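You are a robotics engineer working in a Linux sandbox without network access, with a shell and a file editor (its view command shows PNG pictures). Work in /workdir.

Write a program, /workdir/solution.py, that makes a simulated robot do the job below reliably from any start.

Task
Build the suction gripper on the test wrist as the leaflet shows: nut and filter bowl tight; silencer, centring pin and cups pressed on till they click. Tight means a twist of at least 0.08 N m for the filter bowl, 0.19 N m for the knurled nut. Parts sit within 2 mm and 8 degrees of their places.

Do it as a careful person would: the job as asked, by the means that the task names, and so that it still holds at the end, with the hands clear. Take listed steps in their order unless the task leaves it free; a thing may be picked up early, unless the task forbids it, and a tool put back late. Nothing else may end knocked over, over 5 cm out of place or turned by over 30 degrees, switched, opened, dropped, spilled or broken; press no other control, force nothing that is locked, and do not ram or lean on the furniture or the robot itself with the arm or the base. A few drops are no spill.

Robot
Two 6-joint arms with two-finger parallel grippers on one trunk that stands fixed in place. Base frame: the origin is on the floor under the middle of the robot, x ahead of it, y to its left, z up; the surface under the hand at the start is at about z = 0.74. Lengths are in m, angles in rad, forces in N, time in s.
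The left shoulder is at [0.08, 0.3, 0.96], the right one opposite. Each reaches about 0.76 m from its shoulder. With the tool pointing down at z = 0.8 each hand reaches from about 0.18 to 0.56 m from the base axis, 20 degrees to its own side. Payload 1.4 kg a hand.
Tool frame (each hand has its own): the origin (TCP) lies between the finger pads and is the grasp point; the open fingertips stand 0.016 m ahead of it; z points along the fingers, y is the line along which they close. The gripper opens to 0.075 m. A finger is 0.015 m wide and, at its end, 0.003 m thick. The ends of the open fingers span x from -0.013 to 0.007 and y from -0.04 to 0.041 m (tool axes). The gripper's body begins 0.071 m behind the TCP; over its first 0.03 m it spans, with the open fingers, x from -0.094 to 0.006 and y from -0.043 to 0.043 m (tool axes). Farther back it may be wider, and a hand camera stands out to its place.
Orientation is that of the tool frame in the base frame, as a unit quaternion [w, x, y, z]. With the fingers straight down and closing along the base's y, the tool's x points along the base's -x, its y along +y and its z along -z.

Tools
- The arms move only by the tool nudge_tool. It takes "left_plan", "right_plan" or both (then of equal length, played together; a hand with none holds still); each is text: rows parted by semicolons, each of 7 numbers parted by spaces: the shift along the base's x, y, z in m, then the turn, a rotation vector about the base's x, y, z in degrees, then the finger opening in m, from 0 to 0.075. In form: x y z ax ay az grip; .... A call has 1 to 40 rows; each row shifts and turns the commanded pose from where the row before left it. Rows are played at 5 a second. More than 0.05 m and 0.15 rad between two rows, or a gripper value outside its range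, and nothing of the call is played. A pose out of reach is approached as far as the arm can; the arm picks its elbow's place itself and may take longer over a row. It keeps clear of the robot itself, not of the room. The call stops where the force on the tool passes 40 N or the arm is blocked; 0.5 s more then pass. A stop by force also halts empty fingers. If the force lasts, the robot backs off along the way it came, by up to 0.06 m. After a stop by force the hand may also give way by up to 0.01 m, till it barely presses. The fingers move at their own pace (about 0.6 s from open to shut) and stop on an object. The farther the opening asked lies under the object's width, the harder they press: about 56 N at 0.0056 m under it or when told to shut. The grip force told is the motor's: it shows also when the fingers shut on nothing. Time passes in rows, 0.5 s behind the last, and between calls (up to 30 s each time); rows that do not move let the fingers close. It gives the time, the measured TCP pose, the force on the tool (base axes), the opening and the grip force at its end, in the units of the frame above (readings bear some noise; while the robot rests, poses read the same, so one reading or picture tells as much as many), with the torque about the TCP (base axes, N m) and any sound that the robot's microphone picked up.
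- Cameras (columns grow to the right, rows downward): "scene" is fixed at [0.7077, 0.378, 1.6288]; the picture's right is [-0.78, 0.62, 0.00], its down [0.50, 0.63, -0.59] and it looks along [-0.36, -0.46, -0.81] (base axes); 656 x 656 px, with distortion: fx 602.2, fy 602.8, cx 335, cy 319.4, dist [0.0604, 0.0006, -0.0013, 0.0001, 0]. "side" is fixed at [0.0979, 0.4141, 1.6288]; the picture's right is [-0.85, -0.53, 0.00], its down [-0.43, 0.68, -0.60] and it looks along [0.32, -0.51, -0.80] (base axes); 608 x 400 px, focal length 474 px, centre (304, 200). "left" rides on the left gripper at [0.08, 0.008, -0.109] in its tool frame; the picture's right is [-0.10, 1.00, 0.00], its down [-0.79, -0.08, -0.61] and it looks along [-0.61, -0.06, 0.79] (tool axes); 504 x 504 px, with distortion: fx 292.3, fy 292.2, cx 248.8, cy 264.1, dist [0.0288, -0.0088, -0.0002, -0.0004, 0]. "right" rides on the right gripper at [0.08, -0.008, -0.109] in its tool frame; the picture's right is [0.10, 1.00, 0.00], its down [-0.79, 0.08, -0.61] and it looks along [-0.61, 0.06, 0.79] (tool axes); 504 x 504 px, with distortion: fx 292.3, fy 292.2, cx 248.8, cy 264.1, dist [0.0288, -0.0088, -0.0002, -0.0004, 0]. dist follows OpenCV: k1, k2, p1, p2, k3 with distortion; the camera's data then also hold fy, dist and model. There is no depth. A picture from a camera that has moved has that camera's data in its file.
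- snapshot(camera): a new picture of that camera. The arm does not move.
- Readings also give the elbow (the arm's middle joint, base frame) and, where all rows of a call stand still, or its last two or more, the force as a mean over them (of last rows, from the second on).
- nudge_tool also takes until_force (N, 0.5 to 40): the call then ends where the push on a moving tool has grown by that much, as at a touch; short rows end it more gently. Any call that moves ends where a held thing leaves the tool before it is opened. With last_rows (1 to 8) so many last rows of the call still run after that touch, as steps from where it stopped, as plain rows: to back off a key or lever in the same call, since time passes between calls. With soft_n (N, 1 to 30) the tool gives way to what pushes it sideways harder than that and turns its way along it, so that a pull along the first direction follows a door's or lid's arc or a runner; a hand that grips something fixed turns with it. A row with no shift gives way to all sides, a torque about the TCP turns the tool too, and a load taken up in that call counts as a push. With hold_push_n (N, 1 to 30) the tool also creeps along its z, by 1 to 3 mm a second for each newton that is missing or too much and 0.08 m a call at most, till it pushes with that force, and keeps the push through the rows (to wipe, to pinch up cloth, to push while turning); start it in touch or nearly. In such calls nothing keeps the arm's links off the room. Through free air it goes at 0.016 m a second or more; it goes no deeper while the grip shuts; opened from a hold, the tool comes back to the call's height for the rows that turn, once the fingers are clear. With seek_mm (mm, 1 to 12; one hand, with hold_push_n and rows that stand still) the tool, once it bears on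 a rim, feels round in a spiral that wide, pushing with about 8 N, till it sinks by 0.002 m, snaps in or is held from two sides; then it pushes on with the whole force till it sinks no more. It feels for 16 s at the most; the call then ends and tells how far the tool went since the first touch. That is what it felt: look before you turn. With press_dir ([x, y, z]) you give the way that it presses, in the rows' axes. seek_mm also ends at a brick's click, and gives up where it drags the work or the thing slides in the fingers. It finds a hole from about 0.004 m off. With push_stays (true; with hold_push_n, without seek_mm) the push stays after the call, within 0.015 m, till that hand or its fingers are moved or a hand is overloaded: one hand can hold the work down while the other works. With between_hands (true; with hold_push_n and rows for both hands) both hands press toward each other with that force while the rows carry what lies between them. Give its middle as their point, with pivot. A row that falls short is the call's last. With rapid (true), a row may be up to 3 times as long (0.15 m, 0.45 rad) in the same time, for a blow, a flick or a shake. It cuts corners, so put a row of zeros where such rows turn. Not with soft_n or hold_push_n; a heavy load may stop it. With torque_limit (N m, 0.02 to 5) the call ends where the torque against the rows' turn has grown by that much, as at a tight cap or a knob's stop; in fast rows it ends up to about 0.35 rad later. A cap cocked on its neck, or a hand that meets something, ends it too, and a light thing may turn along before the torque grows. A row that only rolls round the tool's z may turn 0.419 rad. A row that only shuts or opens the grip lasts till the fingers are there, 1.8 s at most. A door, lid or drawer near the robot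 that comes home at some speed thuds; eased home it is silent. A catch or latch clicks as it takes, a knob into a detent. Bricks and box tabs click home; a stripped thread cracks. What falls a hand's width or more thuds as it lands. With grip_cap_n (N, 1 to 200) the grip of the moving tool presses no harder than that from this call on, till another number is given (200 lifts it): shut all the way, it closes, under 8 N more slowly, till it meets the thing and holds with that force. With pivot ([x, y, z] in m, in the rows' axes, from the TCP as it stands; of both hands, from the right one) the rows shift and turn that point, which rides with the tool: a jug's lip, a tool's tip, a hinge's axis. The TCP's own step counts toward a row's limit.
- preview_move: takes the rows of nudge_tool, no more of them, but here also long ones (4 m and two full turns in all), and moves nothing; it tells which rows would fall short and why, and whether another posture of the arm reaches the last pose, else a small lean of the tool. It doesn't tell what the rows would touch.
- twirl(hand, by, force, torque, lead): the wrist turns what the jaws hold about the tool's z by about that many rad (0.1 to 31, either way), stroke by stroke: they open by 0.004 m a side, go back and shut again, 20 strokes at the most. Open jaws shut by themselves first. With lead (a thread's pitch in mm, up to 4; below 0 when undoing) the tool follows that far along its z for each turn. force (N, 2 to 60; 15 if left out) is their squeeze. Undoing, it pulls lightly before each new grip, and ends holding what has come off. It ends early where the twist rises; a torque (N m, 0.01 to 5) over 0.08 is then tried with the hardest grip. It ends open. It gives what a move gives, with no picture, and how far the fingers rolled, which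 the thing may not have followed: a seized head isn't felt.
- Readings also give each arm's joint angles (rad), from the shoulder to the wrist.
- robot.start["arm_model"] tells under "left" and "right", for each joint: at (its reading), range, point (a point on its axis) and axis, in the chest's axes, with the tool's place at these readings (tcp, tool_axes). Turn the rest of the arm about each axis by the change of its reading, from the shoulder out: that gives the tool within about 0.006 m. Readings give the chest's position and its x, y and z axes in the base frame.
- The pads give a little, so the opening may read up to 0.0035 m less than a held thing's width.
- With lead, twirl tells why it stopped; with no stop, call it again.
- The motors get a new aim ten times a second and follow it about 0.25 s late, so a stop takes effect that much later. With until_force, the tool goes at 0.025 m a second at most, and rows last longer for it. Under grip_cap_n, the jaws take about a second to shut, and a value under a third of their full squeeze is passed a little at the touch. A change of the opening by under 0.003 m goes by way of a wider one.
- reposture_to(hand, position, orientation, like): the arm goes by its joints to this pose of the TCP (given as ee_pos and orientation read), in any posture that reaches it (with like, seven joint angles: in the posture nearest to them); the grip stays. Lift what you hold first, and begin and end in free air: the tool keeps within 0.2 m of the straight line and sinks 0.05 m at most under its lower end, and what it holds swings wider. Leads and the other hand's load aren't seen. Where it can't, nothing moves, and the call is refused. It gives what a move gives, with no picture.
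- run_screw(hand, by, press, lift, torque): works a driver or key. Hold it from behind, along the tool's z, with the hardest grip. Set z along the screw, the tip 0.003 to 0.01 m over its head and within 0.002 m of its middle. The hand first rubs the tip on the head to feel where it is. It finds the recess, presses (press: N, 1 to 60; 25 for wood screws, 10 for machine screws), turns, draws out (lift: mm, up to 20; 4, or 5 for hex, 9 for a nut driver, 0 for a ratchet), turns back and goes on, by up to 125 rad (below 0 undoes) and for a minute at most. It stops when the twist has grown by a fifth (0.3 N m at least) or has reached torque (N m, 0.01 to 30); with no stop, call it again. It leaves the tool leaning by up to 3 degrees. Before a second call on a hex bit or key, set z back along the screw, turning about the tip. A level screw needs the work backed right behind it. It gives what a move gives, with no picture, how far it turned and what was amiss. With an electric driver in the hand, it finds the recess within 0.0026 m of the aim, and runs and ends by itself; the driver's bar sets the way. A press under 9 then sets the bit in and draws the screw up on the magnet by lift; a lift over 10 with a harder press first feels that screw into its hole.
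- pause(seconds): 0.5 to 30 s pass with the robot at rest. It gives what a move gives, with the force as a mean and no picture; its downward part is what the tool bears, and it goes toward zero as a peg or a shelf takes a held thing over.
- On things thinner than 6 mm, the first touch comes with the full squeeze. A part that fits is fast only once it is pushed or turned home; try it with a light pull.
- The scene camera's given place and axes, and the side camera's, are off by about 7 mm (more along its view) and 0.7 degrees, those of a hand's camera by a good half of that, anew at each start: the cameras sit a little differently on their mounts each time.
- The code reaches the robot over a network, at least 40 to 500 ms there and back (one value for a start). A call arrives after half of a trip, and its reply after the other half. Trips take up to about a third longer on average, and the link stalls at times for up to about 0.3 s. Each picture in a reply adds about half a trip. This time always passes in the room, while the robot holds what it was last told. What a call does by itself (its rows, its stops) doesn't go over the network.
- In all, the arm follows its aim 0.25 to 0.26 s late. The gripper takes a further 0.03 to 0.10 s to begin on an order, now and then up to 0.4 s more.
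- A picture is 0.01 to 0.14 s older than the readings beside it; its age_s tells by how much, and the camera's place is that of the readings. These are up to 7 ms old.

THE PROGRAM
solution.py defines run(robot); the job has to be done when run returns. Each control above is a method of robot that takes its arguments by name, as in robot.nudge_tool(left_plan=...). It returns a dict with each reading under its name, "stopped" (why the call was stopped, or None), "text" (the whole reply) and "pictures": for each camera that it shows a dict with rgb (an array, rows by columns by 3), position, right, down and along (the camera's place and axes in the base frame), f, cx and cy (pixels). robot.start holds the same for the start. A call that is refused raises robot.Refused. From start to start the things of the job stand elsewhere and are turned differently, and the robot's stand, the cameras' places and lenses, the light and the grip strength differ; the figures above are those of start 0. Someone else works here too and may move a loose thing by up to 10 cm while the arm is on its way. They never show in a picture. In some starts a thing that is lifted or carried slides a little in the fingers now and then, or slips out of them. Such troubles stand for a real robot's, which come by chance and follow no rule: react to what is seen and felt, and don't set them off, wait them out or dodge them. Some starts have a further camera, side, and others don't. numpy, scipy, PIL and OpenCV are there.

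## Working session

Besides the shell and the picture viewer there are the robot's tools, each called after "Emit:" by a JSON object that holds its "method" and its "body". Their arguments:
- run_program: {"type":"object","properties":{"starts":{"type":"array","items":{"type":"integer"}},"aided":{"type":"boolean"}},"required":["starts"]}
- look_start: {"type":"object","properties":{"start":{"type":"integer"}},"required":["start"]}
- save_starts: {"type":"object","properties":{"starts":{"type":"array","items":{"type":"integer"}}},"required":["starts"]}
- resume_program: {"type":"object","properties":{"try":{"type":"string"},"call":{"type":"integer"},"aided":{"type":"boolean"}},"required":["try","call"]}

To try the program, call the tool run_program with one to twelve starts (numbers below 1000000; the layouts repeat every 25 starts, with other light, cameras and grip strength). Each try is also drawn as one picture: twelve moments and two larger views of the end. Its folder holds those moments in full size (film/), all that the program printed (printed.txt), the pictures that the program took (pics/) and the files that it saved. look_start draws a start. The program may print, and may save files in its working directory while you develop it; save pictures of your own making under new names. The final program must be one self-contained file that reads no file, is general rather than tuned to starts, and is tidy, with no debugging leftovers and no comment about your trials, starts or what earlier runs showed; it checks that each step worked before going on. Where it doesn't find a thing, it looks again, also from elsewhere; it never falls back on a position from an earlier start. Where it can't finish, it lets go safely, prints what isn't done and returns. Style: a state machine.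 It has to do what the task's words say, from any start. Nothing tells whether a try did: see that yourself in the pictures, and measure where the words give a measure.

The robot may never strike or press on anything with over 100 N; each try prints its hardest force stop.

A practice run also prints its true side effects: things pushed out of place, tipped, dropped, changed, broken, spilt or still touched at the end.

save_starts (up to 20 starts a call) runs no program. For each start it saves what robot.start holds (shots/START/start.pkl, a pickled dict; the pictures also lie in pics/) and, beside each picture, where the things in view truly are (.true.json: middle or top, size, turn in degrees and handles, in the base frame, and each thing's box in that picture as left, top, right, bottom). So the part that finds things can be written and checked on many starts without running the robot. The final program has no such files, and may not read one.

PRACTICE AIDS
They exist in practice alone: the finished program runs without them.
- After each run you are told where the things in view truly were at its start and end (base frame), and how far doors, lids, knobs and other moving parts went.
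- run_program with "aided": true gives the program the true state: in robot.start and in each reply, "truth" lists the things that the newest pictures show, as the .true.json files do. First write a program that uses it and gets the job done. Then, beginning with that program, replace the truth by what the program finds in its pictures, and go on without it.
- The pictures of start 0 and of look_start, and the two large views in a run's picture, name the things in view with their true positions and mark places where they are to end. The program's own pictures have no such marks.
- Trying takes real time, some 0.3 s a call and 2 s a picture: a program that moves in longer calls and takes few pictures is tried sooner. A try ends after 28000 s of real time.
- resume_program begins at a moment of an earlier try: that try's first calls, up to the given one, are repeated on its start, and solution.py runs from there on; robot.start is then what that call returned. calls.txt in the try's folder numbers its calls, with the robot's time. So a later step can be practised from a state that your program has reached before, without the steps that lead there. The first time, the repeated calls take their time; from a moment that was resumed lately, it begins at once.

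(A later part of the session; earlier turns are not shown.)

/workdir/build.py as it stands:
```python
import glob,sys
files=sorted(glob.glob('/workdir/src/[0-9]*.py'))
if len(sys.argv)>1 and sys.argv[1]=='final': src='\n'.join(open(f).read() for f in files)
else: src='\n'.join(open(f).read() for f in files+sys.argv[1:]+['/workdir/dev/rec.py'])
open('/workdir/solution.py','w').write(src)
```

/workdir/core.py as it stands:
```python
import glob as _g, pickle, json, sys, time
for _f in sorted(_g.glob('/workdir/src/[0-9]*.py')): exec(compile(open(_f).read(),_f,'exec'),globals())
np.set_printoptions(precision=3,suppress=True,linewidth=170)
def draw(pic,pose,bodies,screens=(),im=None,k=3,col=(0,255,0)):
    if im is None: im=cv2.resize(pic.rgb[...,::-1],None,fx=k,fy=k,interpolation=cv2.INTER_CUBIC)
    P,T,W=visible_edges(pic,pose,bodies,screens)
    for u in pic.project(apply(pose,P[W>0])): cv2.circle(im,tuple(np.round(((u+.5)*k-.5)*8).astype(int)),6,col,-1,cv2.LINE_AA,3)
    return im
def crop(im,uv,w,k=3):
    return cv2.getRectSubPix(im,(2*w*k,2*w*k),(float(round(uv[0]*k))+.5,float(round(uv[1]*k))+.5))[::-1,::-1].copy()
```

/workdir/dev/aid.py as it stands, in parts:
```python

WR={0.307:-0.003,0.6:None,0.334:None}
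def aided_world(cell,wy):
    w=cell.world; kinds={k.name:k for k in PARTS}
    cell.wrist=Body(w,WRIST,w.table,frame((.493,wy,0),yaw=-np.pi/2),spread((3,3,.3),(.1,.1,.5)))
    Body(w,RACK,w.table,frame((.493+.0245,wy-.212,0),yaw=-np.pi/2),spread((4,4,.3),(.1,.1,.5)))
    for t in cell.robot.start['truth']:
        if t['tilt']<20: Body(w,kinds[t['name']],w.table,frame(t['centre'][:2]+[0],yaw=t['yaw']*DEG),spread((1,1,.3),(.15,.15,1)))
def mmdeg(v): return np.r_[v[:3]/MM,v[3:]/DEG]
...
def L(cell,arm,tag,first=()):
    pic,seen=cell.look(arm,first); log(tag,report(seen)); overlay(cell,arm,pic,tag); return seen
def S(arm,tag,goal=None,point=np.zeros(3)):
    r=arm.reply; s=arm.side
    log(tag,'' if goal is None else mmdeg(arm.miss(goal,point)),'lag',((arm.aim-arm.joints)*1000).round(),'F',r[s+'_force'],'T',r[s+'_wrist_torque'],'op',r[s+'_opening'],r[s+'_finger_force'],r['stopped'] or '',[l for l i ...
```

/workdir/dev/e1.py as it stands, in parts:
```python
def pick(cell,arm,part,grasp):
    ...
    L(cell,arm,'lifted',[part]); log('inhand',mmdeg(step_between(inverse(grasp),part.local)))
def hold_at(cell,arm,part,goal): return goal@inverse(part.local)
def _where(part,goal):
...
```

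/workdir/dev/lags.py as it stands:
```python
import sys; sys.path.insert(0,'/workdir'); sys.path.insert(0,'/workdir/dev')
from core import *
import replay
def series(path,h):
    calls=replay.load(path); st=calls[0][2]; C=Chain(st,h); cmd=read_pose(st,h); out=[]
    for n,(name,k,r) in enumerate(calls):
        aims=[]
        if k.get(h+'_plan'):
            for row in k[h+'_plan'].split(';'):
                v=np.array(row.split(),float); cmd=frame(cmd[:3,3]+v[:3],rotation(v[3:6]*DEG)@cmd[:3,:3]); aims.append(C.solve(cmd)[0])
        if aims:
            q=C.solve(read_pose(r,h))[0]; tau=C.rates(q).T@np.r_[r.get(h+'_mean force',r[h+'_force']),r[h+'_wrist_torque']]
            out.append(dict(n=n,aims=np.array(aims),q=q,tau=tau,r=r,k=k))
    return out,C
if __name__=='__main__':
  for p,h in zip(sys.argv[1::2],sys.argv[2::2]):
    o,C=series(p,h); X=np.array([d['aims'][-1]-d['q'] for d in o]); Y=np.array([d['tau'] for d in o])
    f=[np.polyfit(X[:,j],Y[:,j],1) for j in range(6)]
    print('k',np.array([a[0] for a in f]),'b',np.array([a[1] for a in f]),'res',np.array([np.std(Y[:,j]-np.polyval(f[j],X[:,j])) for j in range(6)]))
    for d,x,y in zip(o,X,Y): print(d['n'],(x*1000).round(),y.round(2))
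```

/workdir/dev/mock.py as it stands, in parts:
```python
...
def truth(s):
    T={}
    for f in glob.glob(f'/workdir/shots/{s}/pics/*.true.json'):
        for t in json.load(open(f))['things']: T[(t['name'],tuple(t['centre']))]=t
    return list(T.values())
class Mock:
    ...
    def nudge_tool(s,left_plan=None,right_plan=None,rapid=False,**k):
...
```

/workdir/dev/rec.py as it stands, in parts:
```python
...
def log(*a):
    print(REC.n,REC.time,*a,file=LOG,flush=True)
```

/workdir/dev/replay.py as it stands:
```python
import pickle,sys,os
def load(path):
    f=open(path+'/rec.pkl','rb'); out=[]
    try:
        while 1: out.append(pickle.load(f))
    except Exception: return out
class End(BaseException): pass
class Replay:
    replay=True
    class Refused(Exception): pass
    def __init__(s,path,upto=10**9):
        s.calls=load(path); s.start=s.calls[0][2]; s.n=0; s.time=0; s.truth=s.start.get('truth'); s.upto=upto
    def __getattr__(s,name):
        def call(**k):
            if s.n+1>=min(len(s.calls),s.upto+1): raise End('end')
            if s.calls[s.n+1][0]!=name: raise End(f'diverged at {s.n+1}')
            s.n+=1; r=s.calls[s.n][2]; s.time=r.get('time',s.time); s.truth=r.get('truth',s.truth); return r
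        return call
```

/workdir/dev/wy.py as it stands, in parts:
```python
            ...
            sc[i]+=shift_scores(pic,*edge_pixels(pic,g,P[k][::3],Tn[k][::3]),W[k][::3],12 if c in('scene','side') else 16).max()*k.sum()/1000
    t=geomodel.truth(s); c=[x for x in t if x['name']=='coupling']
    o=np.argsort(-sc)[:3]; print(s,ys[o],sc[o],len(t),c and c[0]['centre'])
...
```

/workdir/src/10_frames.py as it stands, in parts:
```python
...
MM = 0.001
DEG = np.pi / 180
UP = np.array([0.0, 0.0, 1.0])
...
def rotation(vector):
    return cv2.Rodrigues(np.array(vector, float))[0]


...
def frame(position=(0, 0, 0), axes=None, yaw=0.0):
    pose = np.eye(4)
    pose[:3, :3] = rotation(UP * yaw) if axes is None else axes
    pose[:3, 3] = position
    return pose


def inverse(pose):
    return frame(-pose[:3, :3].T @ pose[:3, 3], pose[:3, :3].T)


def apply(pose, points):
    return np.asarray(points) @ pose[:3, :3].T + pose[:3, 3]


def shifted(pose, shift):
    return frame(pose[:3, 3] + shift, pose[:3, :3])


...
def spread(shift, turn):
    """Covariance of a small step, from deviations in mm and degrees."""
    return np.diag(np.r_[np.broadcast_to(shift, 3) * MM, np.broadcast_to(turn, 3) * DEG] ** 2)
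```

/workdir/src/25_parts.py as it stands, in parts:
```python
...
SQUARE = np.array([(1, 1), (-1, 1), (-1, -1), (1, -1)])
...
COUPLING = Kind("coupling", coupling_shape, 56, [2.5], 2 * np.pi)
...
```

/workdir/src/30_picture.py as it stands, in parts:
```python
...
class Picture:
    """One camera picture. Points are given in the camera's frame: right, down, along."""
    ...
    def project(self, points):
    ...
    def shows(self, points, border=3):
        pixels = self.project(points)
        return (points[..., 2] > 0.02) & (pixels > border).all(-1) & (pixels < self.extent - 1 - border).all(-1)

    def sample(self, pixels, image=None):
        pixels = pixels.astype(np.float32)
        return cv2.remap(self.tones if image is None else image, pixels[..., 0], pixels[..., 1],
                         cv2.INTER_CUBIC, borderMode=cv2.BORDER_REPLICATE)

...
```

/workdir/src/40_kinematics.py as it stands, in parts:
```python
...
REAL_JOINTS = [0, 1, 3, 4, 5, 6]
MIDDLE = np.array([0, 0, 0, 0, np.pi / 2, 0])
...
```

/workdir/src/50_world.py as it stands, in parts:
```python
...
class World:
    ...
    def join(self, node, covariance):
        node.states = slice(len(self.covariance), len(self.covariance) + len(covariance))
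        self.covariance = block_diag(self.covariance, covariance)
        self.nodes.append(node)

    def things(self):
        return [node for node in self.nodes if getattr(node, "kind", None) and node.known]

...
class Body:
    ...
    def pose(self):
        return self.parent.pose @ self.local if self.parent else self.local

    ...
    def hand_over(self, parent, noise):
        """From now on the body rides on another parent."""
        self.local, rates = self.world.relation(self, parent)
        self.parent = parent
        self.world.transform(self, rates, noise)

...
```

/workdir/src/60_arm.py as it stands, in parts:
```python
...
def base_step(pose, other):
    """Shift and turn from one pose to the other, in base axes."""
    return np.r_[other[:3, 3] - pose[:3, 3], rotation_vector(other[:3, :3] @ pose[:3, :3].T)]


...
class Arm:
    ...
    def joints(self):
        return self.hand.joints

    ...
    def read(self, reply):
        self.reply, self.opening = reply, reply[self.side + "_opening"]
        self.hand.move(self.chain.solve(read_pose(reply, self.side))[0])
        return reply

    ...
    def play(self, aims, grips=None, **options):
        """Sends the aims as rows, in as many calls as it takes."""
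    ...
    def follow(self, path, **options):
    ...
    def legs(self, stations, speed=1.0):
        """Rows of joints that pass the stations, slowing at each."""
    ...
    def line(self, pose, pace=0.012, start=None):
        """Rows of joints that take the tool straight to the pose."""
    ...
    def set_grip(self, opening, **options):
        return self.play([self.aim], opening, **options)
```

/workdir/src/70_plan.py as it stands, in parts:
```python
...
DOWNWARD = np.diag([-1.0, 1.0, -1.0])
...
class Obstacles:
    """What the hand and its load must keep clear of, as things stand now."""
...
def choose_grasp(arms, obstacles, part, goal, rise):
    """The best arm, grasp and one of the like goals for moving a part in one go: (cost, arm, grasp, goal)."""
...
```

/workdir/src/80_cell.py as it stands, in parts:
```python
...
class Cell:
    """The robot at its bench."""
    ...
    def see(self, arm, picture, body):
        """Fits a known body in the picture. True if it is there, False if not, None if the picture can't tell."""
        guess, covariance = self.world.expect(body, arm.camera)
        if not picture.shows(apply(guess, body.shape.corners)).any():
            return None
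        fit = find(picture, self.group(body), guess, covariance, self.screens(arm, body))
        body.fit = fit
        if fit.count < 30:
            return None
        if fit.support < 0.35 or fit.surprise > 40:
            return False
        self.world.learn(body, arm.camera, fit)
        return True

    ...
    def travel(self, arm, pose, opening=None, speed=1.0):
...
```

```bash
cd /workdir && python - <<'EOF'
import json,glob
wy={0: -0.103, 1: -0.303, 2: -0.203, 3: -0.103, 4: 0.085, 5: -0.103, 6: -0.103, 7: -0.06, 8: -0.203, 9: -0.39, 10: -0.303, 11: -0.103, 12: -0.003, 13: -0.003, 14: -0.066, 15: -0.003, 16: 0.097, 17: -0.003, 18: 0.055, 19: -0.303, 20: -0.003, 21: -0.203, 22: -0.003, 23: -0.003, 24: -0.315}
out={}
for s in range(25):
    for f in glob.glob(f'shots/{s}/pics/*.true.json'):
        for t in json.load(open(f))['things']:
            if t['name']=='coupling': out[tuple(t['centre'][:2])]=(s,wy[s])
s=open('dev/aid.py').read()
s=s.replace("WR={0.307:-0.003,0.6:None,0.334:None}","WR=%r\ndef layout(robot): return WR[tuple([t for t in robot.start['truth'] if t['name']=='coupling'][0]['centre'][:2])]"%out)
s=s.replace("spread((3,3,.3),(.1,.1,.5))","spread((8,3,.3),(.1,.1,.5))").replace("spread((4,4,.3),(.1,.1,.5))","spread((8,4,.3),(.1,.1,.5))")
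e=open('dev/e1.py').read()
s+=e[:e.index('def hold_at')]
open('dev/aid.py','w').write(s)
c=open('src/80_cell.py').read().replace('fit.support < 0.35','fit.support < 0.22'); open('src/80_cell.py','w').write(c)
EOF
cat > dev/e2.py <<'EOF'

def control_test(cell):
    arm=cell.arms[1]; rng=np.random.default_rng(1); out=[]
    cell.travel(arm,frame((.5,-.42,.9),rotation(UP*-.27)@rotation((0,-.35,0))@DOWNWARD)); q0=arm.joints.copy()
    for k in range(3):
        for s in (1,-1): arm.follow(arm.legs([q0+s*.03],.3)); log('lead',s,(arm.aim-arm.joints)*1000)
    lead=arm.lead.copy(); mid=lead.mean(0); D=(lead[1]-lead[0])/2; log(lead*1000)
    for trial in range(16):
      for name in ('step','ramp','back','dith1','dith2','dith3','pulse'):
        q=arm.joints.copy(); d=rng.uniform(.002,.012,6)*np.where(rng.random(6)<.5-(q-q0)*20,1,-1); t=q+d; s=np.sign(d)
        if name=='step': A=[t+mid+s*D]*2
        if name=='ramp': A=[q+mid+s*D+d*k for k in (0,.25,.5,.75,1,1)]
        if name=='back': A=[t+mid-D-.02]*2+[t+mid+D-k for k in (.02,.015,.01,.005,0,0)]
        if name=='dith1': A=[t+mid+(-1)**k*D*a for k,a in enumerate(np.linspace(2.6,1.2,12))]
        if name=='dith2': A=[t+mid+(-1)**(k//2)*(D+a) for k,a in enumerate(np.linspace(.012,-.002,16))]
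        if name=='dith3': A=[t+mid+(-1)**k*(D*1.15+a) for k,a in enumerate(np.linspace(.016,0,16))]
        if name=='pulse': A=[q+mid+s*D*1.15+d/.8]*2
        arm.play(A+[t+mid]); q1=arm.joints.copy()
        out.append((name,q,t,q1))
    _pk.dump((lead,out),open('ctl.pkl','wb'))
def run(robot):
    cell=Cell(robot); n,wy=layout(robot); aided_world(cell,wy); w=cell.world
    if n in (4,16): return control_test(cell)
    for arm in cell.arms: L(cell,arm,'start')
    part=[b for b in w.things() if b.kind is COUPLING][0]
    cost,arm,grasp,goal=choose_grasp(cell.arms,Obstacles(w,cell.wrist,[part]),part,cell.wrist.pose@frame(UP*.055),.1)
    log('grasp',cost,arm and arm.side,np.degrees(np.arccos(-grasp[2,2])))
    pick(cell,arm,part,grasp)
    if arm.opening<.05: return
    at=lambda z,x=0,y=0:shifted(cell.wrist.pose,np.r_[x,y,z]*MM)@inverse(part.local)
    W=lambda:mmdeg(base_step(cell.wrist.pose,part.pose))
    def see(tag): L(cell,arm,tag,[cell.wrist,part]); log('   rel',W())
    cell.travel(arm,at(165)); see('over')
    for x,y in ((0,0),(0,1.2),(1.2,0),(0,-2.4),(-2.4,0),(0,0)):
        arm.follow(arm.line(at(162,x,y),.008)); arm.follow(arm.line(at(150,x,y),.003)); see('above')
        arm.follow(arm.line(at(132,x,y),.003)); S(arm,'push %s %s'%(x,y)); see('pushed')
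        arm.follow(arm.line(shifted(arm.hand.pose,UP*.03),.008))
    arm.follow(arm.line(at(162,2,2),.008)); arm.follow(arm.line(at(149,2,2),.003)); see('above')
    r=arm.read(robot.nudge_tool(**{arm.side+'_plan':'; '.join(['0 0 0 0 0 0 0']*3)},hold_push_n=8,seek_mm=5,press_dir=[0,0,-1])); log(r['text'][-420:]); S(arm,'seek'); see('seek')
    arm.aim=arm.joints; g=shifted(arm.hand.pose,UP*.004); arm.follow(arm.line(g,.002)); S(arm,'up',g)
    if W()[2]<137:
        for z in (110,80,68,52):
            arm.follow(arm.line(at(z),.006)); S(arm,'z%d'%z); see('z%d'%z)
        arm.set_grip(.066); S(arm,'open'); part.hand_over(cell.wrist,spread(2,2)); arm.load=None
        arm.follow(arm.line(shifted(arm.hand.pose,UP*.03))); see('after')
EOF
python build.py dev/aid.py dev/e2.py && python dev/mock.py 4 22
```

```text
calls 119 sim 416.9 cpu 4
calls 11 sim 11.5 cpu 5
```

Emit:
{"method": "run_program", "body": {"starts": [4,22,7], "aided": true}}

```text
start 4: the program ran to its end; ended at 404 s after 119 calls; force stops 0; side effects: none; picture: runs/012_start4/film.png
truly, at the start (base frame, m): coupling middle [0.307, 0.311, 0.749], turned -39.0 degrees; ejector body middle [0.47, 0.438, 0.762], turned 21.0 degrees; nozzle cartridge middle [0.407, -0.172, 0.755], turned -39.0 degrees; filter element middle [0.598, -0.169, 0.75], turned -65.0 degrees; manifold middle [0.357, 0.002, 0.746], turned 77.0 degrees; keeper plate middle [0.569, 0.243, 0.744], turned 106.0 degrees; cup stem middle [0.313, 0.15, 0.762], turned -116.0 degrees; cup stem middle [0.448, -0.223, 0.762], turned 173.0 degrees; cup stem middle [0.545, -0.16, 0.762], turned 163.0 degrees; cup stem middle [0.587, -0.063, 0.762], turned -174.0 degrees; silencer middle [0.603, 0.115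, 0.754], turned 129.0 degrees; filter bowl middle [0.308, -0.157, 0.757], turned -144.0 degrees; knurled nut middle [0.266, 0.196, 0.751], turned 6.0 degrees; centring pin middle [0.362, -0.127, 0.752], turned 105.0 degrees; suction cup middle [0.597, 0.025, 0.751], turned -56.0 degrees; suction cup middle [0.433, 0.317, 0.751], turned 72.0 degrees
truly, at the end (base frame, m): coupling middle [0.307, 0.311, 0.749], turned -39.0 degrees; ejector body middle [0.47, 0.438, 0.762], turned 21.0 degrees; nozzle cartridge middle [0.407, -0.172, 0.755], turned -39.0 degrees; filter element middle [0.598, -0.169, 0.75], turned -65.0 degrees; manifold middle [0.357, 0.002, 0.746], turned 77.0 degrees; keeper plate middle [0.569, 0.243, 0.744], turned 106.0 degrees; cup stem middle [0.313, 0.15, 0.762], turned -116.0 degrees; cup stem middle [0.448, -0.223, 0.762], turned 173.0 degrees; cup stem middle [0.545, -0.16, 0.762], turned 163.0 degrees; cup stem middle [0.587, -0.063, 0.762], turned -174.0 degrees; silencer middle [0.603, 0.115, 0.754], turned 129.0 degrees; filter bowl middle [0.308, -0.157, 0.757], turned -144.0 degrees; knurled nut middle [0.266, 0.196, 0.751], turned 6.0 degrees; centring pin middle [0.362, -0.127, 0.752], turned 105.0 degrees; suction cup middle [0.597, 0.025, 0.751], turned -56.0 degrees; suction cup middle [0.433, 0.317, 0.751], turned 72.0 degrees
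calls 119 sim 403.5 cpu 1

start 22: the program ran to its end; ended at 126 s after 66 calls; force stops 0; side effects: none; picture: runs/012_start22/film.png
truly, at the start (base frame, m): coupling middle [0.346, 0.051, 0.749], turned 105.0 degrees; ejector body middle [0.391, 0.182, 0.762], turned 96.0 degrees; nozzle cartridge middle [0.576, 0.024, 0.755], turned -101.0 degrees; filter element middle [0.304, -0.089, 0.75], turned 117.0 degrees; manifold middle [0.295, 0.258, 0.746], turned -135.0 degrees; keeper plate middle [0.541, 0.207, 0.744], turned -89.0 degrees; cup stem middle [0.615, 0.022, 0.762], turned -150.0 degrees; cup stem middle [0.419, -0.191, 0.762], turned 42.0 degrees; cup stem middle [0.592, -0.057, 0.762], turned -156.0 degrees; cup stem middle [0.389, -0.261, 0.762], turned 67.0 degrees; silencer middle [0.412, 0.03, 0.754], turned -88.0 degrees; filter bowl middle [0.517, 0.102, 0.757], turned 41.0 degrees; knurled nut middle [0.572, 0.122, 0.751], turned 43.0 degrees; centring pin middle [0.605, -0.275, 0.752], turned 48.0 degrees; suction cup middle [0.377, -0.307, 0.751], turned 131.0 degrees; suction cup middle [0.442, -0.105, 0.751], turned 65.0 degrees
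truly, at the end (base frame, m): coupling middle [0.493, -0.003, 0.805], turned -91.0 degrees; ejector body middle [0.391, 0.182, 0.762], turned 96.0 degrees; nozzle cartridge middle [0.576, 0.024, 0.755], turned -101.0 degrees; filter element middle [0.304, -0.089, 0.75], turned 117.0 degrees; manifold middle [0.295, 0.258, 0.746], turned -135.0 degrees; keeper plate middle [0.541, 0.207, 0.744], turned -89.0 degrees; cup stem middle [0.615, 0.022, 0.762], turned -150.0 degrees; cup stem middle [0.419, -0.191, 0.762], turned 42.0 degrees; cup stem middle [0.592, -0.057, 0.762], turned -156.0 degrees; cup stem middle [0.389, -0.261, 0.762], turned 67.0 degrees; silencer middle [0.412, 0.03, 0.754], turned -88.0 degrees; filter bowl middle [0.517, 0.102, 0.757], turned 41.0 degrees; knurled nut middle [0.572, 0.122, 0.751], turned 43.0 degrees; centring pin middle [0.605, -0.275, 0.752], turned 48.0 degrees; suction cup middle [0.377, -0.307, 0.751], turned 131.0 degrees; suction cup middle [0.442, -0.105, 0.751], turned 65.0 degrees
calls 66 sim 125.2 cpu 17

start 7: the program ran to its end; ended at 91 s after 58 calls; force stops 0; side effects: vg coupling is still touched; picture: runs/012_start7/film.png
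truly, at the start (base frame, m): coupling middle [0.38, -0.118, 0.749], turned 165.0 degrees; ejector body middle [0.433, 0.181, 0.762], turned -138.0 degrees; nozzle cartridge middle [0.476, -0.403, 0.755], turned -29.0 degrees; filter element middle [0.625, -0.018, 0.75], turned 73.0 degrees; manifold middle [0.297, 0.231, 0.746], turned 49.0 degrees; keeper plate middle [0.569, 0.156, 0.744], turned 0.0 degrees; cup stem middle [0.523, -0.118, 0.751], turned 11.0 degrees; cup stem middle [0.327, -0.256, 0.762], turned -69.0 degrees; cup stem middle [0.586, -0.355, 0.762], turned -91.0 degrees; cup stem middle [0.645, -0.102, 0.762], turned -39.0 degrees; filter bowl middle [0.257, -0.342, 0.757], turned -87.0 degrees; knurled nut middle [0.319, 0.059, 0.751], turned -143.0 degrees; centring pin middle [0.375, -0.249, 0.752], turned -21.0 degrees; suction cup middle [0.287, 0.143, 0.751], turned 149.0 degrees; suction cup middle [0.315, -0.21, 0.751], turned 60.0 degrees; suction cup middle [0.585, -0.12, 0.751], turned -10.0 degrees
truly, at the end (base frame, m): coupling middle [0.496, -0.054, 0.895], turned -90.0 degrees; ejector body middle [0.433, 0.181, 0.762], turned -138.0 degrees; filter element middle [0.625, -0.018, 0.75], turned 73.0 degrees; manifold middle [0.297, 0.231, 0.746], turned 49.0 degrees; keeper plate middle [0.569, 0.156, 0.744], turned 0.0 degrees; cup stem middle [0.523, -0.118, 0.751], turned 11.0 degrees; cup stem middle [0.327, -0.256, 0.762], turned -69.0 degrees; cup stem middle [0.586, -0.355, 0.762], turned -91.0 degrees; cup stem middle [0.645, -0.102, 0.762], turned -39.0 degrees; filter bowl middle [0.257, -0.342, 0.757], turned -87.0 degrees; knurled nut middle [0.319, 0.059, 0.751], turned -143.0 degrees; centring pin middle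 [0.375, -0.249, 0.752], turned -21.0 degrees; suction cup middle [0.287, 0.143, 0.751], turned 149.0 degrees; suction cup middle [0.315, -0.21, 0.751], turned 60.0 degrees; suction cup middle [0.585, -0.12, 0.751], turned -10.0 degrees; suction cup middle [0.414, -0.33, 0.751], turned -46.0 degrees
calls 58 sim 90.6 cpu 14
```

```bash
cd /workdir; cat > dev/show.sh <<'EOF'
sed -E 's/ (body|mani|plat|bowl|sile|nut|stem|rack|cart|elem|pin|cup):[-+][0-9.]+\/[0-9]+\/[0-9]+//g; s/  +/ /g' $1 | cut -c1-${2:-210}
EOF
sh dev/show.sh runs/012_start22/log.txt | grep -v "^left_\|^right_\|^chest"; python - <<'EOF'
import pickle,numpy as np
np.set_printoptions(precision=1,suppress=True,linewidth=200)
lead,out=pickle.load(open('/workdir/runs/012_start4/ctl.pkl','rb')); print(lead*1000)
for n in dict.fromkeys(o[0] for o in out):
    O=[o for o in out if o[0]==n]; e=np.array([o[3]-o[2] for o in O])*1000; s=np.sign([o[2]-o[1] for o in O])
    print('%6s'%n,'mean',e.mean(0),'std',e.std(0),'along',(e*s).mean(0),'std',(e*s).std(0))
EOF
```

```text
1 0.0 start wris:+0.45/157/2
2 0.0 start wris:+0.27/245/10
2 0.0 grasp 5.556910726229961 left 40.00000000000001
3 8.9 hover [ 3.44 -0.73 2.5 -0.3 -0.59 0.27] lag [ 5. 17. 7. -23. -15. -12.] F [-0.1, 0.1, 0.9] T [0.09, 0.03, 0.03] op 0.0699 0.0 
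4 8.9 hover coup:+0.50/234/14 wris:+0.53/68/6
5 11.7 near [-0.83 0.42 0.34 0.08 0.46 -0.26] lag [ 6. 24. 1. -6. -17. 8.] F [1.0, 1.1, 2.4] T [0.07, 0.0, -0.08] op 0.0699 0.0 
6 11.7 near coup:+0.44/234/0 wris:+0.56/45/1
7 14.4 down [-0.5 1.3 -0.3 0.08 0.41 0.12] lag [ -8. 25. 2. -5. 11. -16.] F [-0.6, -0.4, 2.3] T [0.03, 0.05, 0.03] op 0.0699 0.0 
8 14.4 at coup:+0.46/230/0 wris:+0.58/32/0
9 17.2 shut [-1.64 0.89 0.18 0.08 0.7 0.08] lag [ -7. 25. -0. 1. 12. -16.] F [2.7, -0.8, 4.3] T [0.12, 0.08, -0.03] op 0.055 59.1 
9 17.2 offcentre -1.9434536785931933
10 18.9 lifted lag [ 6. -29. -20. 21. 9. -12.] F [-0.6, 0.1, -4.3] T [-0.05, -0.01, 0.07] op 0.055 59.2 
11 18.9 lifted coup:+0.44/204/1 wris:+0.57/51/3
11 18.9 inhand [-1.1 2.14 -0.07 -0.18 0.29 0.32]
13 28.5 over wris:+0.36/469/6 coup:+0.47/206/1
13 28.5 rel [ -5.3 0.03 161.2 0.63 1.19 -0.97]
16 32.8 above wris:+0.35/471/7 coup:+0.48/205/0
16 32.8 rel [ -0.1 -0.25 147.66 0.05 0.51 -0.1 ]
17 36.2 push 0 0 lag [ -1. -15. 31. -41. -0. 3.] F [3.4, -5.9, 4.2] T [0.09, 0.07, 0.01] op 0.055 58.7 
18 36.2 pushed wris:+0.38/454/2 coup:+0.49/205/0
18 36.2 rel [ 0.57 -1.59 145.65 -0.2 -1.3 0.1 ]
22 42.3 above wris:+0.39/474/1 coup:+0.50/205/0
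22 42.3 rel [ 1.14 1.11 140.72 0.07 0.05 0.12]
23 45.2 push 0 1.2 lag [ 3. -33. 32. -28. -7. -11.] F [5.6, -5.4, 0.8] T [0.05, 0.01, 0.07] op 0.055 59.3 
24 45.2 pushed wris:+0.38/485/2 coup:+0.47/205/0
24 45.2 rel [ 1.42 0.79 131.17 0.12 -0. -0.06]
28 51.6 above wris:+0.40/442/2 coup:+0.50/205/0
28 51.6 rel [ 0.82 0.84 150.59 0.28 0.19 -0.04]
29 55.3 push 1.2 0 lag [ 2. 4. 29. -35. -9. 4.] F [0.7, 0.2, 1.3] T [0.06, 0.05, 0.02] op 0.055 59.0 
30 55.3 pushed wris:+0.39/493/1 coup:+0.50/190/0
30 55.3 rel [ 1.54 0.33 129.36 0.22 -0.06 0.01]
34 61.9 above wris:+0.39/453/0 coup:+0.52/205/0
34 61.9 rel [ 0.86 -2.53 148.83 -0.04 -0.24 -0.11]
35 65.3 push 0 -2.4 lag [ -5. 23. 34. -41. -41. 4.] F [3.0, -4.4, 9.2] T [0.16, 0.03, 0.0] op 0.055 59.1 
36 65.3 pushed wris:+0.37/437/1 coup:+0.53/205/0
36 65.3 rel [ 1.42 -2.49 145.44 0.65 -2.09 -0.18]
40 71.6 above wris:+0.38/456/2 coup:+0.51/205/0
40 71.6 rel [ -1.11 -0.01 151.58 -0.43 0.05 0.11]
41 75.4 push -2.4 0 lag [ 1. 3. 20. -25. -6. -0.] F [1.0, -1.5, 1.1] T [0.02, 0.11, -0.03] op 0.055 58.8 
42 75.4 pushed wris:+0.36/477/0 coup:+0.47/205/0
42 75.4 rel [ 1.78 0.4 133.72 -0.1 -1.04 0.41]
46 82.7 above wris:+0.40/444/0 coup:+0.51/205/0
46 82.7 rel [ 0.71 -2.14 153.59 -0.61 -0.46 -0.01]
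47 86.6 push 0 0 lag [ -3. 11. 24. -26. -16. -11.] F [0.9, -1.1, 1.8] T [0.03, 0.05, 0.06] op 0.055 59.4 
48 86.6 pushed wris:+0.38/474/0 coup:+0.51/205/0
48 86.6 rel [ 1.97 0.38 136.31 0.25 -0.93 -0.03]
52 93.2 above wris:+0.41/433/1 coup:+0.52/205/0
52 93.2 rel [ 2.36 1.7 150.68 -0.38 -0.09 -0.01]
53 107.2 : [0.3, 0.6, 0.7]
left joints allow a turn about the tool's z of: [3.316, -0.698]
53 107.2 seek lag [ -2. -48. -191. 242. -6. -14.] F [0.3, -0.8, 1.0] T [0.03, 0.0, 0.02] op 0.055 59.4 
54 107.2 seek wris:+0.31/664/0 coup:+0.51/180/0
54 107.2 rel [ 1.94 0.32 70.75 -0.3 0.08 -0.08]
55 110.1 up [-0.21 0.21 3.63 -0.06 0.01 0. ] lag [ -1. -28. -14. 8. -3. -0.] F [-0.9, 1.1, -0.3] T [0.01, -0.09, 0.05] op 0.055 59.6 
56 112.7 z110 lag [ 3. -50. -40. 52. 6. 8.] F [0.4, -0.2, -4.4] T [0.0, -0.06, 0.01] op 0.055 58.8 
57 112.7 z110 wris:+0.30/662/10 coup:+0.50/180/0
57 112.7 rel [ 1.28 0.76 87.36 0.17 0.63 -0.15]
58 115.7 z80 lag [ 2. -32. 16. -7. 6. 8.] F [3.8, -2.4, 0.2] T [0.07, -0.02, -0.03] op 0.055 59.2 
59 115.7 z80 wris:+0.33/666/2 coup:+0.51/180/0
59 115.7 rel [ 1.41 0.52 71.72 -0.35 -0.04 -0.13]
60 118.2 z68 lag [ 3. 0. -11. 8. 6. 10.] F [-2.8, 2.9, 0.1] T [0.06, 0.05, -0.02] op 0.055 59.2 
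61 118.2 z68 wris:+0.33/642/1 coup:+0.53/180/0
61 118.2 rel [ 1.36 0.61 64.77 -0.13 0.17 -0.13]
62 121.0 z52 lag [ 2. 5. 30. -26. 4. 7.] F [-0.4, 0.4, 5.4] T [0.05, 0.24, 0.04] op 0.055 58.7 
63 121.0 z52 wris:+0.34/617/1 coup:+0.47/141/0
63 121.0 rel [ 1.59 0.62 55.47 -0.14 0.03 -0.13]
64 123.5 open lag [ 2. -7. 25. -8. 2. 7.] F [-0.3, 0.1, 2.1] T [0.04, 0.04, -0.01] op 0.0657 0.1 
66 125.2 after wris:+0.33/666/5 coup:+0.53/172/10
66 125.2 rel [ 1.23 0.58 55.39 -0.09 0.13 0.38]
[[ -5.3 -28.8 -16.4 -18.2 -11.3 -10.9]
 [  4.8  18.5  16.5  11.5  11.6  10.3]]
  step mean [ 1.1  1.1 -3.3  2.5  0.3  0.8] std [3.3 4.7 7.  3.9 1.8 3.4] along [-2.  -1.  -0.8 -3.5 -0.5 -1.6] std [2.9 4.7 7.7 3.1 1.7 3.1]
  ramp mean [ 0.4 -0.3 -2.1  2.3  0.7  2.4] std [2.5 2.3 4.8 5.4 2.3 4.2] along [-1.3 -1.3 -1.3 -1.5 -0.8 -2.4] std [2.1 2.  5.1 5.6 2.3 4.2]
  back mean [-0.1 -3.1  0.2  1.  -0.2  1. ] std [1.7 3.2 5.1 4.4 1.6 2.2] along [-0.4  0.5 -1.4 -1.6  0.3 -1.1] std [1.7 4.4 4.9 4.2 1.6 2.2]
 dith1 mean [ 1.4 -2.1 -2.2  4.3  0.9  1.5] std [ 2.2  5.9 11.5  6.4  2.   3.1] along [-0.7  0.5 -3.3 -3.1 -0.7 -2.1] std [ 2.4  6.3 11.2  7.   2.1  2.7]
 dith2 mean [ 1.3 -2.6 -0.9  3.1  0.4  2.6] std [2.8 3.9 6.8 4.3 1.6 3.9] along [-1.  -2.1 -0.2  0.7 -0.3 -0.2] std [2.9 4.2 6.9 5.2 1.6 4.7]
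 dith3 mean [ 1.3 -2.2 -1.8  2.6  0.7  2.1] std [3.2 3.7 7.5 4.4 1.6 3.2] along [ 0.3  0.5  0.  -0.  -0.4 -1.3] std [3.4 4.2 7.7 5.1 1.7 3.7]
 pulse mean [ 1.4  1.  -4.   3.8  0.2  0.7] std [2.8 6.3 8.  4.4 1.5 3.1] along [-1.6  4.2 -0.8 -2.3  0.3 -0.8] std [2.7 4.8 8.9 5.4 1.5 3.1]
```

```bash
cd /workdir && cat > dev/c1.py <<'EOF'
from lags import *
np.set_printoptions(precision=1,suppress=True,linewidth=200)
o,C=series('runs/012_start4','right'); lead,out=pickle.load(open('runs/012_start4/ctl.pkl','rb'))
raw=np.array([(np.array(d['r']['right_joint angles'])[REAL_JOINTS]-MIDDLE)*[-1,1,1,1,-1,-1]+MIDDLE for d in o]); Q=np.array([d['q'] for d in o])
print('q',Q.mean(0)*1000,'ik-raw',(Q-raw).mean(0)*1000,(Q-raw).std(0)*1000)
for n in dict.fromkeys(x[0] for x in out):
    O=[x for x in out if x[0]==n]; e=np.array([base_step(C.pose(x[2]),C.pose(x[3])) for x in O])/np.r_[[MM]*3,[DEG]*3]
    print('%6s'%n,e.mean(0),e.std(0))
for d,x in list(zip(o[7:],out))[:28]: print('%6s'%x[0],'want',(x[2]-x[1])[1:4]*1000,'got',(x[3]-x[1])[1:4]*1000,'err',(x[3]-x[2])*1000)
for d in o[:7]: print((d['aims'][-1]-d['q'])*1000)
EOF
cd dev && cd .. && PYTHONPATH=dev python dev/c1.py
```

```text
Traceback (most recent call last):
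  File "/workdir/dev/c1.py", line 1, in <module>
    from lags import *
  File "/workdir/dev/lags.py", line 2, in <module>
    from core import *
  File "/workdir/core.py", line 2, in <module>
    for _f in sorted(_g.glob('/workdir/src/[0-9]*.py')): exec(compile(open(_f).read(),_f,'exec'),globals())
                                                         ~~~~^^^^^^^^^^^^^^^^^^^^^^^^^^^^^^^^^^^^^^^^^^^^^^
  File "/workdir/src/00_head.py", line 4, in <module>
    import cv2
ModuleNotFoundError: No module named 'cv2'
```

```bash
cd /workdir && python - <<'EOF'
import cv2,numpy as np,glob
f=[glob.glob('runs/012_start22/o_%03d*'%n)[0] for n in (16,63)]
ims=[cv2.imread(x)[150:1150,350:1150] for x in f]
cv2.imwrite('v/a.png',np.hstack(ims))
EOF
```

```text
(no output)
```

View /workdir/v/a.png

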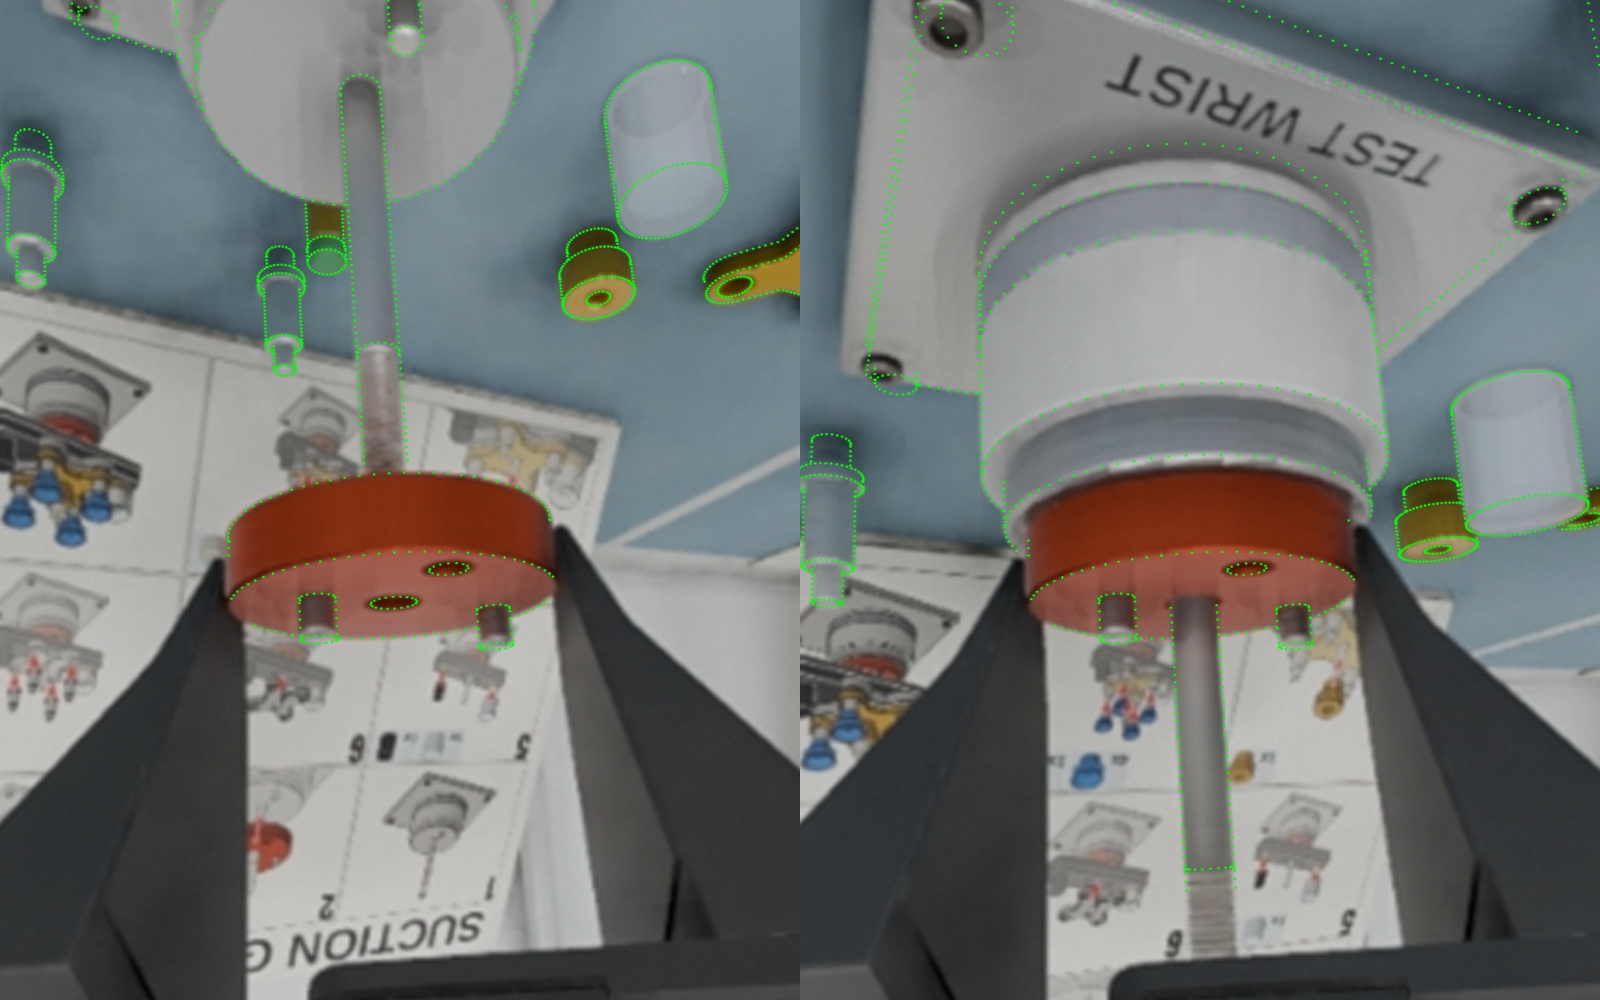

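```bash
cd /workdir && cat > dev/top.py <<'EOF'
import sys; sys.path.insert(0,'/workdir')
from geomodel import *
data,worlds,Df=pickle.load(open('ba2.pkl','rb')); ims=[]
for s in (12,13,0,1):
    W=worlds[s][-2][1]; c=[]
    for d in data:
        if d['s']!=s: continue
        pic=Picture(d['l']['pic']); P=apply(d['pose']@W,np.c_[SQUARE*.05,[.008]*4])
        if pic.shows(P).all(): c.append((np.linalg.norm(P.mean(0))/max(.3,(inverse(d['pose'])[2,3]-.74)/np.linalg.norm(P.mean(0)))**.5,id(d),d,pic))
    for _,_,d,pic in sorted(c)[:2]:
        g=(np.arange(420)-209.5)/3; X,Y=np.meshgrid(g,-g); P=np.stack([X,Y,0*X+8],-1)*MM
        im=pic.sample(pic.project(apply(d['pose']@W,P)),pic.rgb)[...,::-1].copy()
        for k in (-60,-50,-40,0,40,50,60):
            u=int(210+3*k); im[u,::4]=(0,255,0); im[::4,u]=(0,255,0)
        ims.append(im)
ims+=[ims[0]*0]*(8-len(ims))
cv2.imwrite('v/a.png',np.vstack([np.hstack(ims[:4]),np.hstack(ims[4:8])]))
EOF
python dev/top.py; python dev/c1.py
```

```text
q [ 272.9  585.1 1364.2  840.3 1574.2   -7.8] ik-raw [ 0.2 -0.5  0.4  0.2  0.1  0.3] [0.7 1.2 1.9 1.6 1.  1. ]
  step [ 0.1 -0.5  0.4  0.   0.  -0. ] [1.5 1.5 1.6 0.1 0.2 0.2]
  ramp [-0.  -0.2  0.6 -0.   0.   0.1] [0.7 1.  1.  0.1 0.2 0.2]
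  back [-0.1  0.   1.2 -0.1 -0.1  0.1] [0.8 0.6 0.8 0.1 0.1 0.1]
 dith1 [-0.5 -0.4  1.4  0.  -0.   0. ] [2.2 1.  2.5 0.1 0.4 0.2]
 dith2 [-0.5 -0.5  1.3 -0.  -0.   0.1] [1.  1.2 1.4 0.1 0.2 0.2]
 dith3 [-0.2 -0.5  1.4 -0.  -0.1  0.1] [2.  1.3 2.7 0.1 0.5 0.1]
 pulse [-0.1 -0.7  0.6  0.   0.  -0. ] [1.7 1.2 2.  0.1 0.3 0.1]
  step want [11.5  3.4 11.5] got [18.7  0.2 10.2] err [-0.7  7.2 -3.2 -1.3 -0.  -4.5]
  ramp want [9.9 5.  6.5] got [11.8  7.4  5.5] err [-2.8  1.9  2.3 -1.1  1.9 -0.2]
  back want [9.2 7.4 4.8] got [ 1.1 17.7 -2.5] err [-1.6 -8.2 10.3 -7.3 -1.6 -1.6]
 dith1 want [ 7.3 -6.6  2.6] got [-0.1 15.5 -4.8] err [ 1.  -7.4 22.1 -7.4 -1.7 -4.1]
 dith2 want [10.2 -8.8  9.9] got [  6.1 -14.2  13.4] err [-2.2 -4.1 -5.4  3.6 -1.5 -3.5]
 dith3 want [-2.1 -8.5 -9.2] got [-4.8 -0.9 -7.8] err [-4.3 -2.7  7.6  1.4 -1.6 -0.2]
 pulse want [-6.2 -7.9  2.2] got [-13.5  -9.7   7.9] err [-3.5 -7.3 -1.8  5.7 -0.9 -3.6]
  step want [ 2.6 10.3  3.6] got [-0.5 15.2  0. ] err [-4.9 -3.1  5.  -3.6 -2.2 -4.3]
  ramp want [ 8.3 -5.8  9.3] got [ 7.2 -6.1 10. ] err [-0.5 -1.2 -0.3  0.7 -4.  -4.2]
  back want [4.4 4.6 2.7] got [ 5.4 -0.9  1.9] err [-0.4  1.  -5.4 -0.8 -0.9  0.2]
 dith1 want [10.4  9.3  5.7] got [7.5 0.5 6.8] err [ 0.2 -2.9 -8.7  1.1 -0.3 -2.4]
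 dith2 want [-9.7  9.9 -9.6] got [-11.6  11.6  -7.3] err [-2.  -1.9  1.7  2.3 -1.3  0.4]
 dith3 want [ 9.9 -5.  -9.7] got [  6.7  -6.7 -10.9] err [-2.6 -3.2 -1.8 -1.2 -0.3 -1.5]
 pulse want [-5.9 -4.3 10.4] got [-11.9   3.7   3.3] err [-3.2 -6.   8.  -7.1 -2.5 -4.7]
  step want [11.9  9.6  5.6] got [11.2  6.1  4. ] err [-3.2 -0.7 -3.5 -1.6 -1.1 -0.7]
  ramp want [  6.4  -4.1 -11.1] got [  7.5  -4.2 -11.8] err [ 1.7  1.1 -0.1 -0.7 -1.8 -2. ]
  back want [ 9.6 -2.3  6.5] got [5.  1.  3.2] err [-3.5 -4.6  3.3 -3.3 -4.5 -1.5]
 dith1 want [-9.3 -8.  -4.9] got [-17.1  -2.6  -6.2] err [-0.1 -7.8  5.4 -1.3 -0.6 -2.3]
 dith2 want [3.9 8.7 7.7] got [4.3 8.6 7.7] err [-1.   0.4 -0.1 -0.  -2.  -1.7]
 dith3 want [-3.7 -3.9 -7.4] got [-11.2   7.9 -12.2] err [ 2.1 -7.5 11.9 -4.8 -0.  -0.9]
 pulse want [ 5.6 -2.9  8. ] got [ 5.6 -5.8 13. ] err [-1.3 -0.  -2.8  5.   0.4 -3.5]
  step want [ 8.9 -3.6 -5.9] got [ 4.  -2.4 -1.4] err [-1.7 -4.9  1.2  4.5  1.3  1.1]
  ramp want [  2.6  -2.9 -11.6] got [  0.1  -1.6 -20.3] err [-2.6 -2.6  1.3 -8.6 -2.5 -1.5]
  back want [-8.2  3.2  3.1] got [-10.7   4.6   1.5] err [ 0.4 -2.5  1.4 -1.6  0.9  1.2]
 dith1 want [-8.9 -3.6  2.2] got [-10.    2.    2.5] err [ 2.9 -1.1  5.6  0.3  2.1 -0.4]
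 dith2 want [ 7.5 -7.6  7. ] got [ 5.7 -4.6  8.1] err [ 2.  -1.8  3.   1.1  0.  -4.2]
 dith3 want [ 4.5 -6.  11.5] got [-1.2 -2.2  8.2] err [ 4.5 -5.7  3.8 -3.3  1.4  0.1]
 pulse want [ 2.6 -8.4  2.5] got [ 10.9 -26.1   7.5] err [  2.8   8.3 -17.7   5.   -0.8  -1.5]
[  5.8  18.3  -7.8 -28.9  11.7  -8. ]
[ 4.  12.1 28.5  1.3 11.3 14.2]
[ -6.  -32.1  -3.2 -25.3 -13.  -13. ]
[ 2.9 13.5 17.1 15.6 10.8 14.2]
[ -7.  -27.7 -17.1 -17.  -11.4 -12.4]
[ 5.4 21.4 14.9 10.6 11.8  7.7]
[ -4.3 -28.7 -18.6 -16.8 -10.6  -9.9]
```

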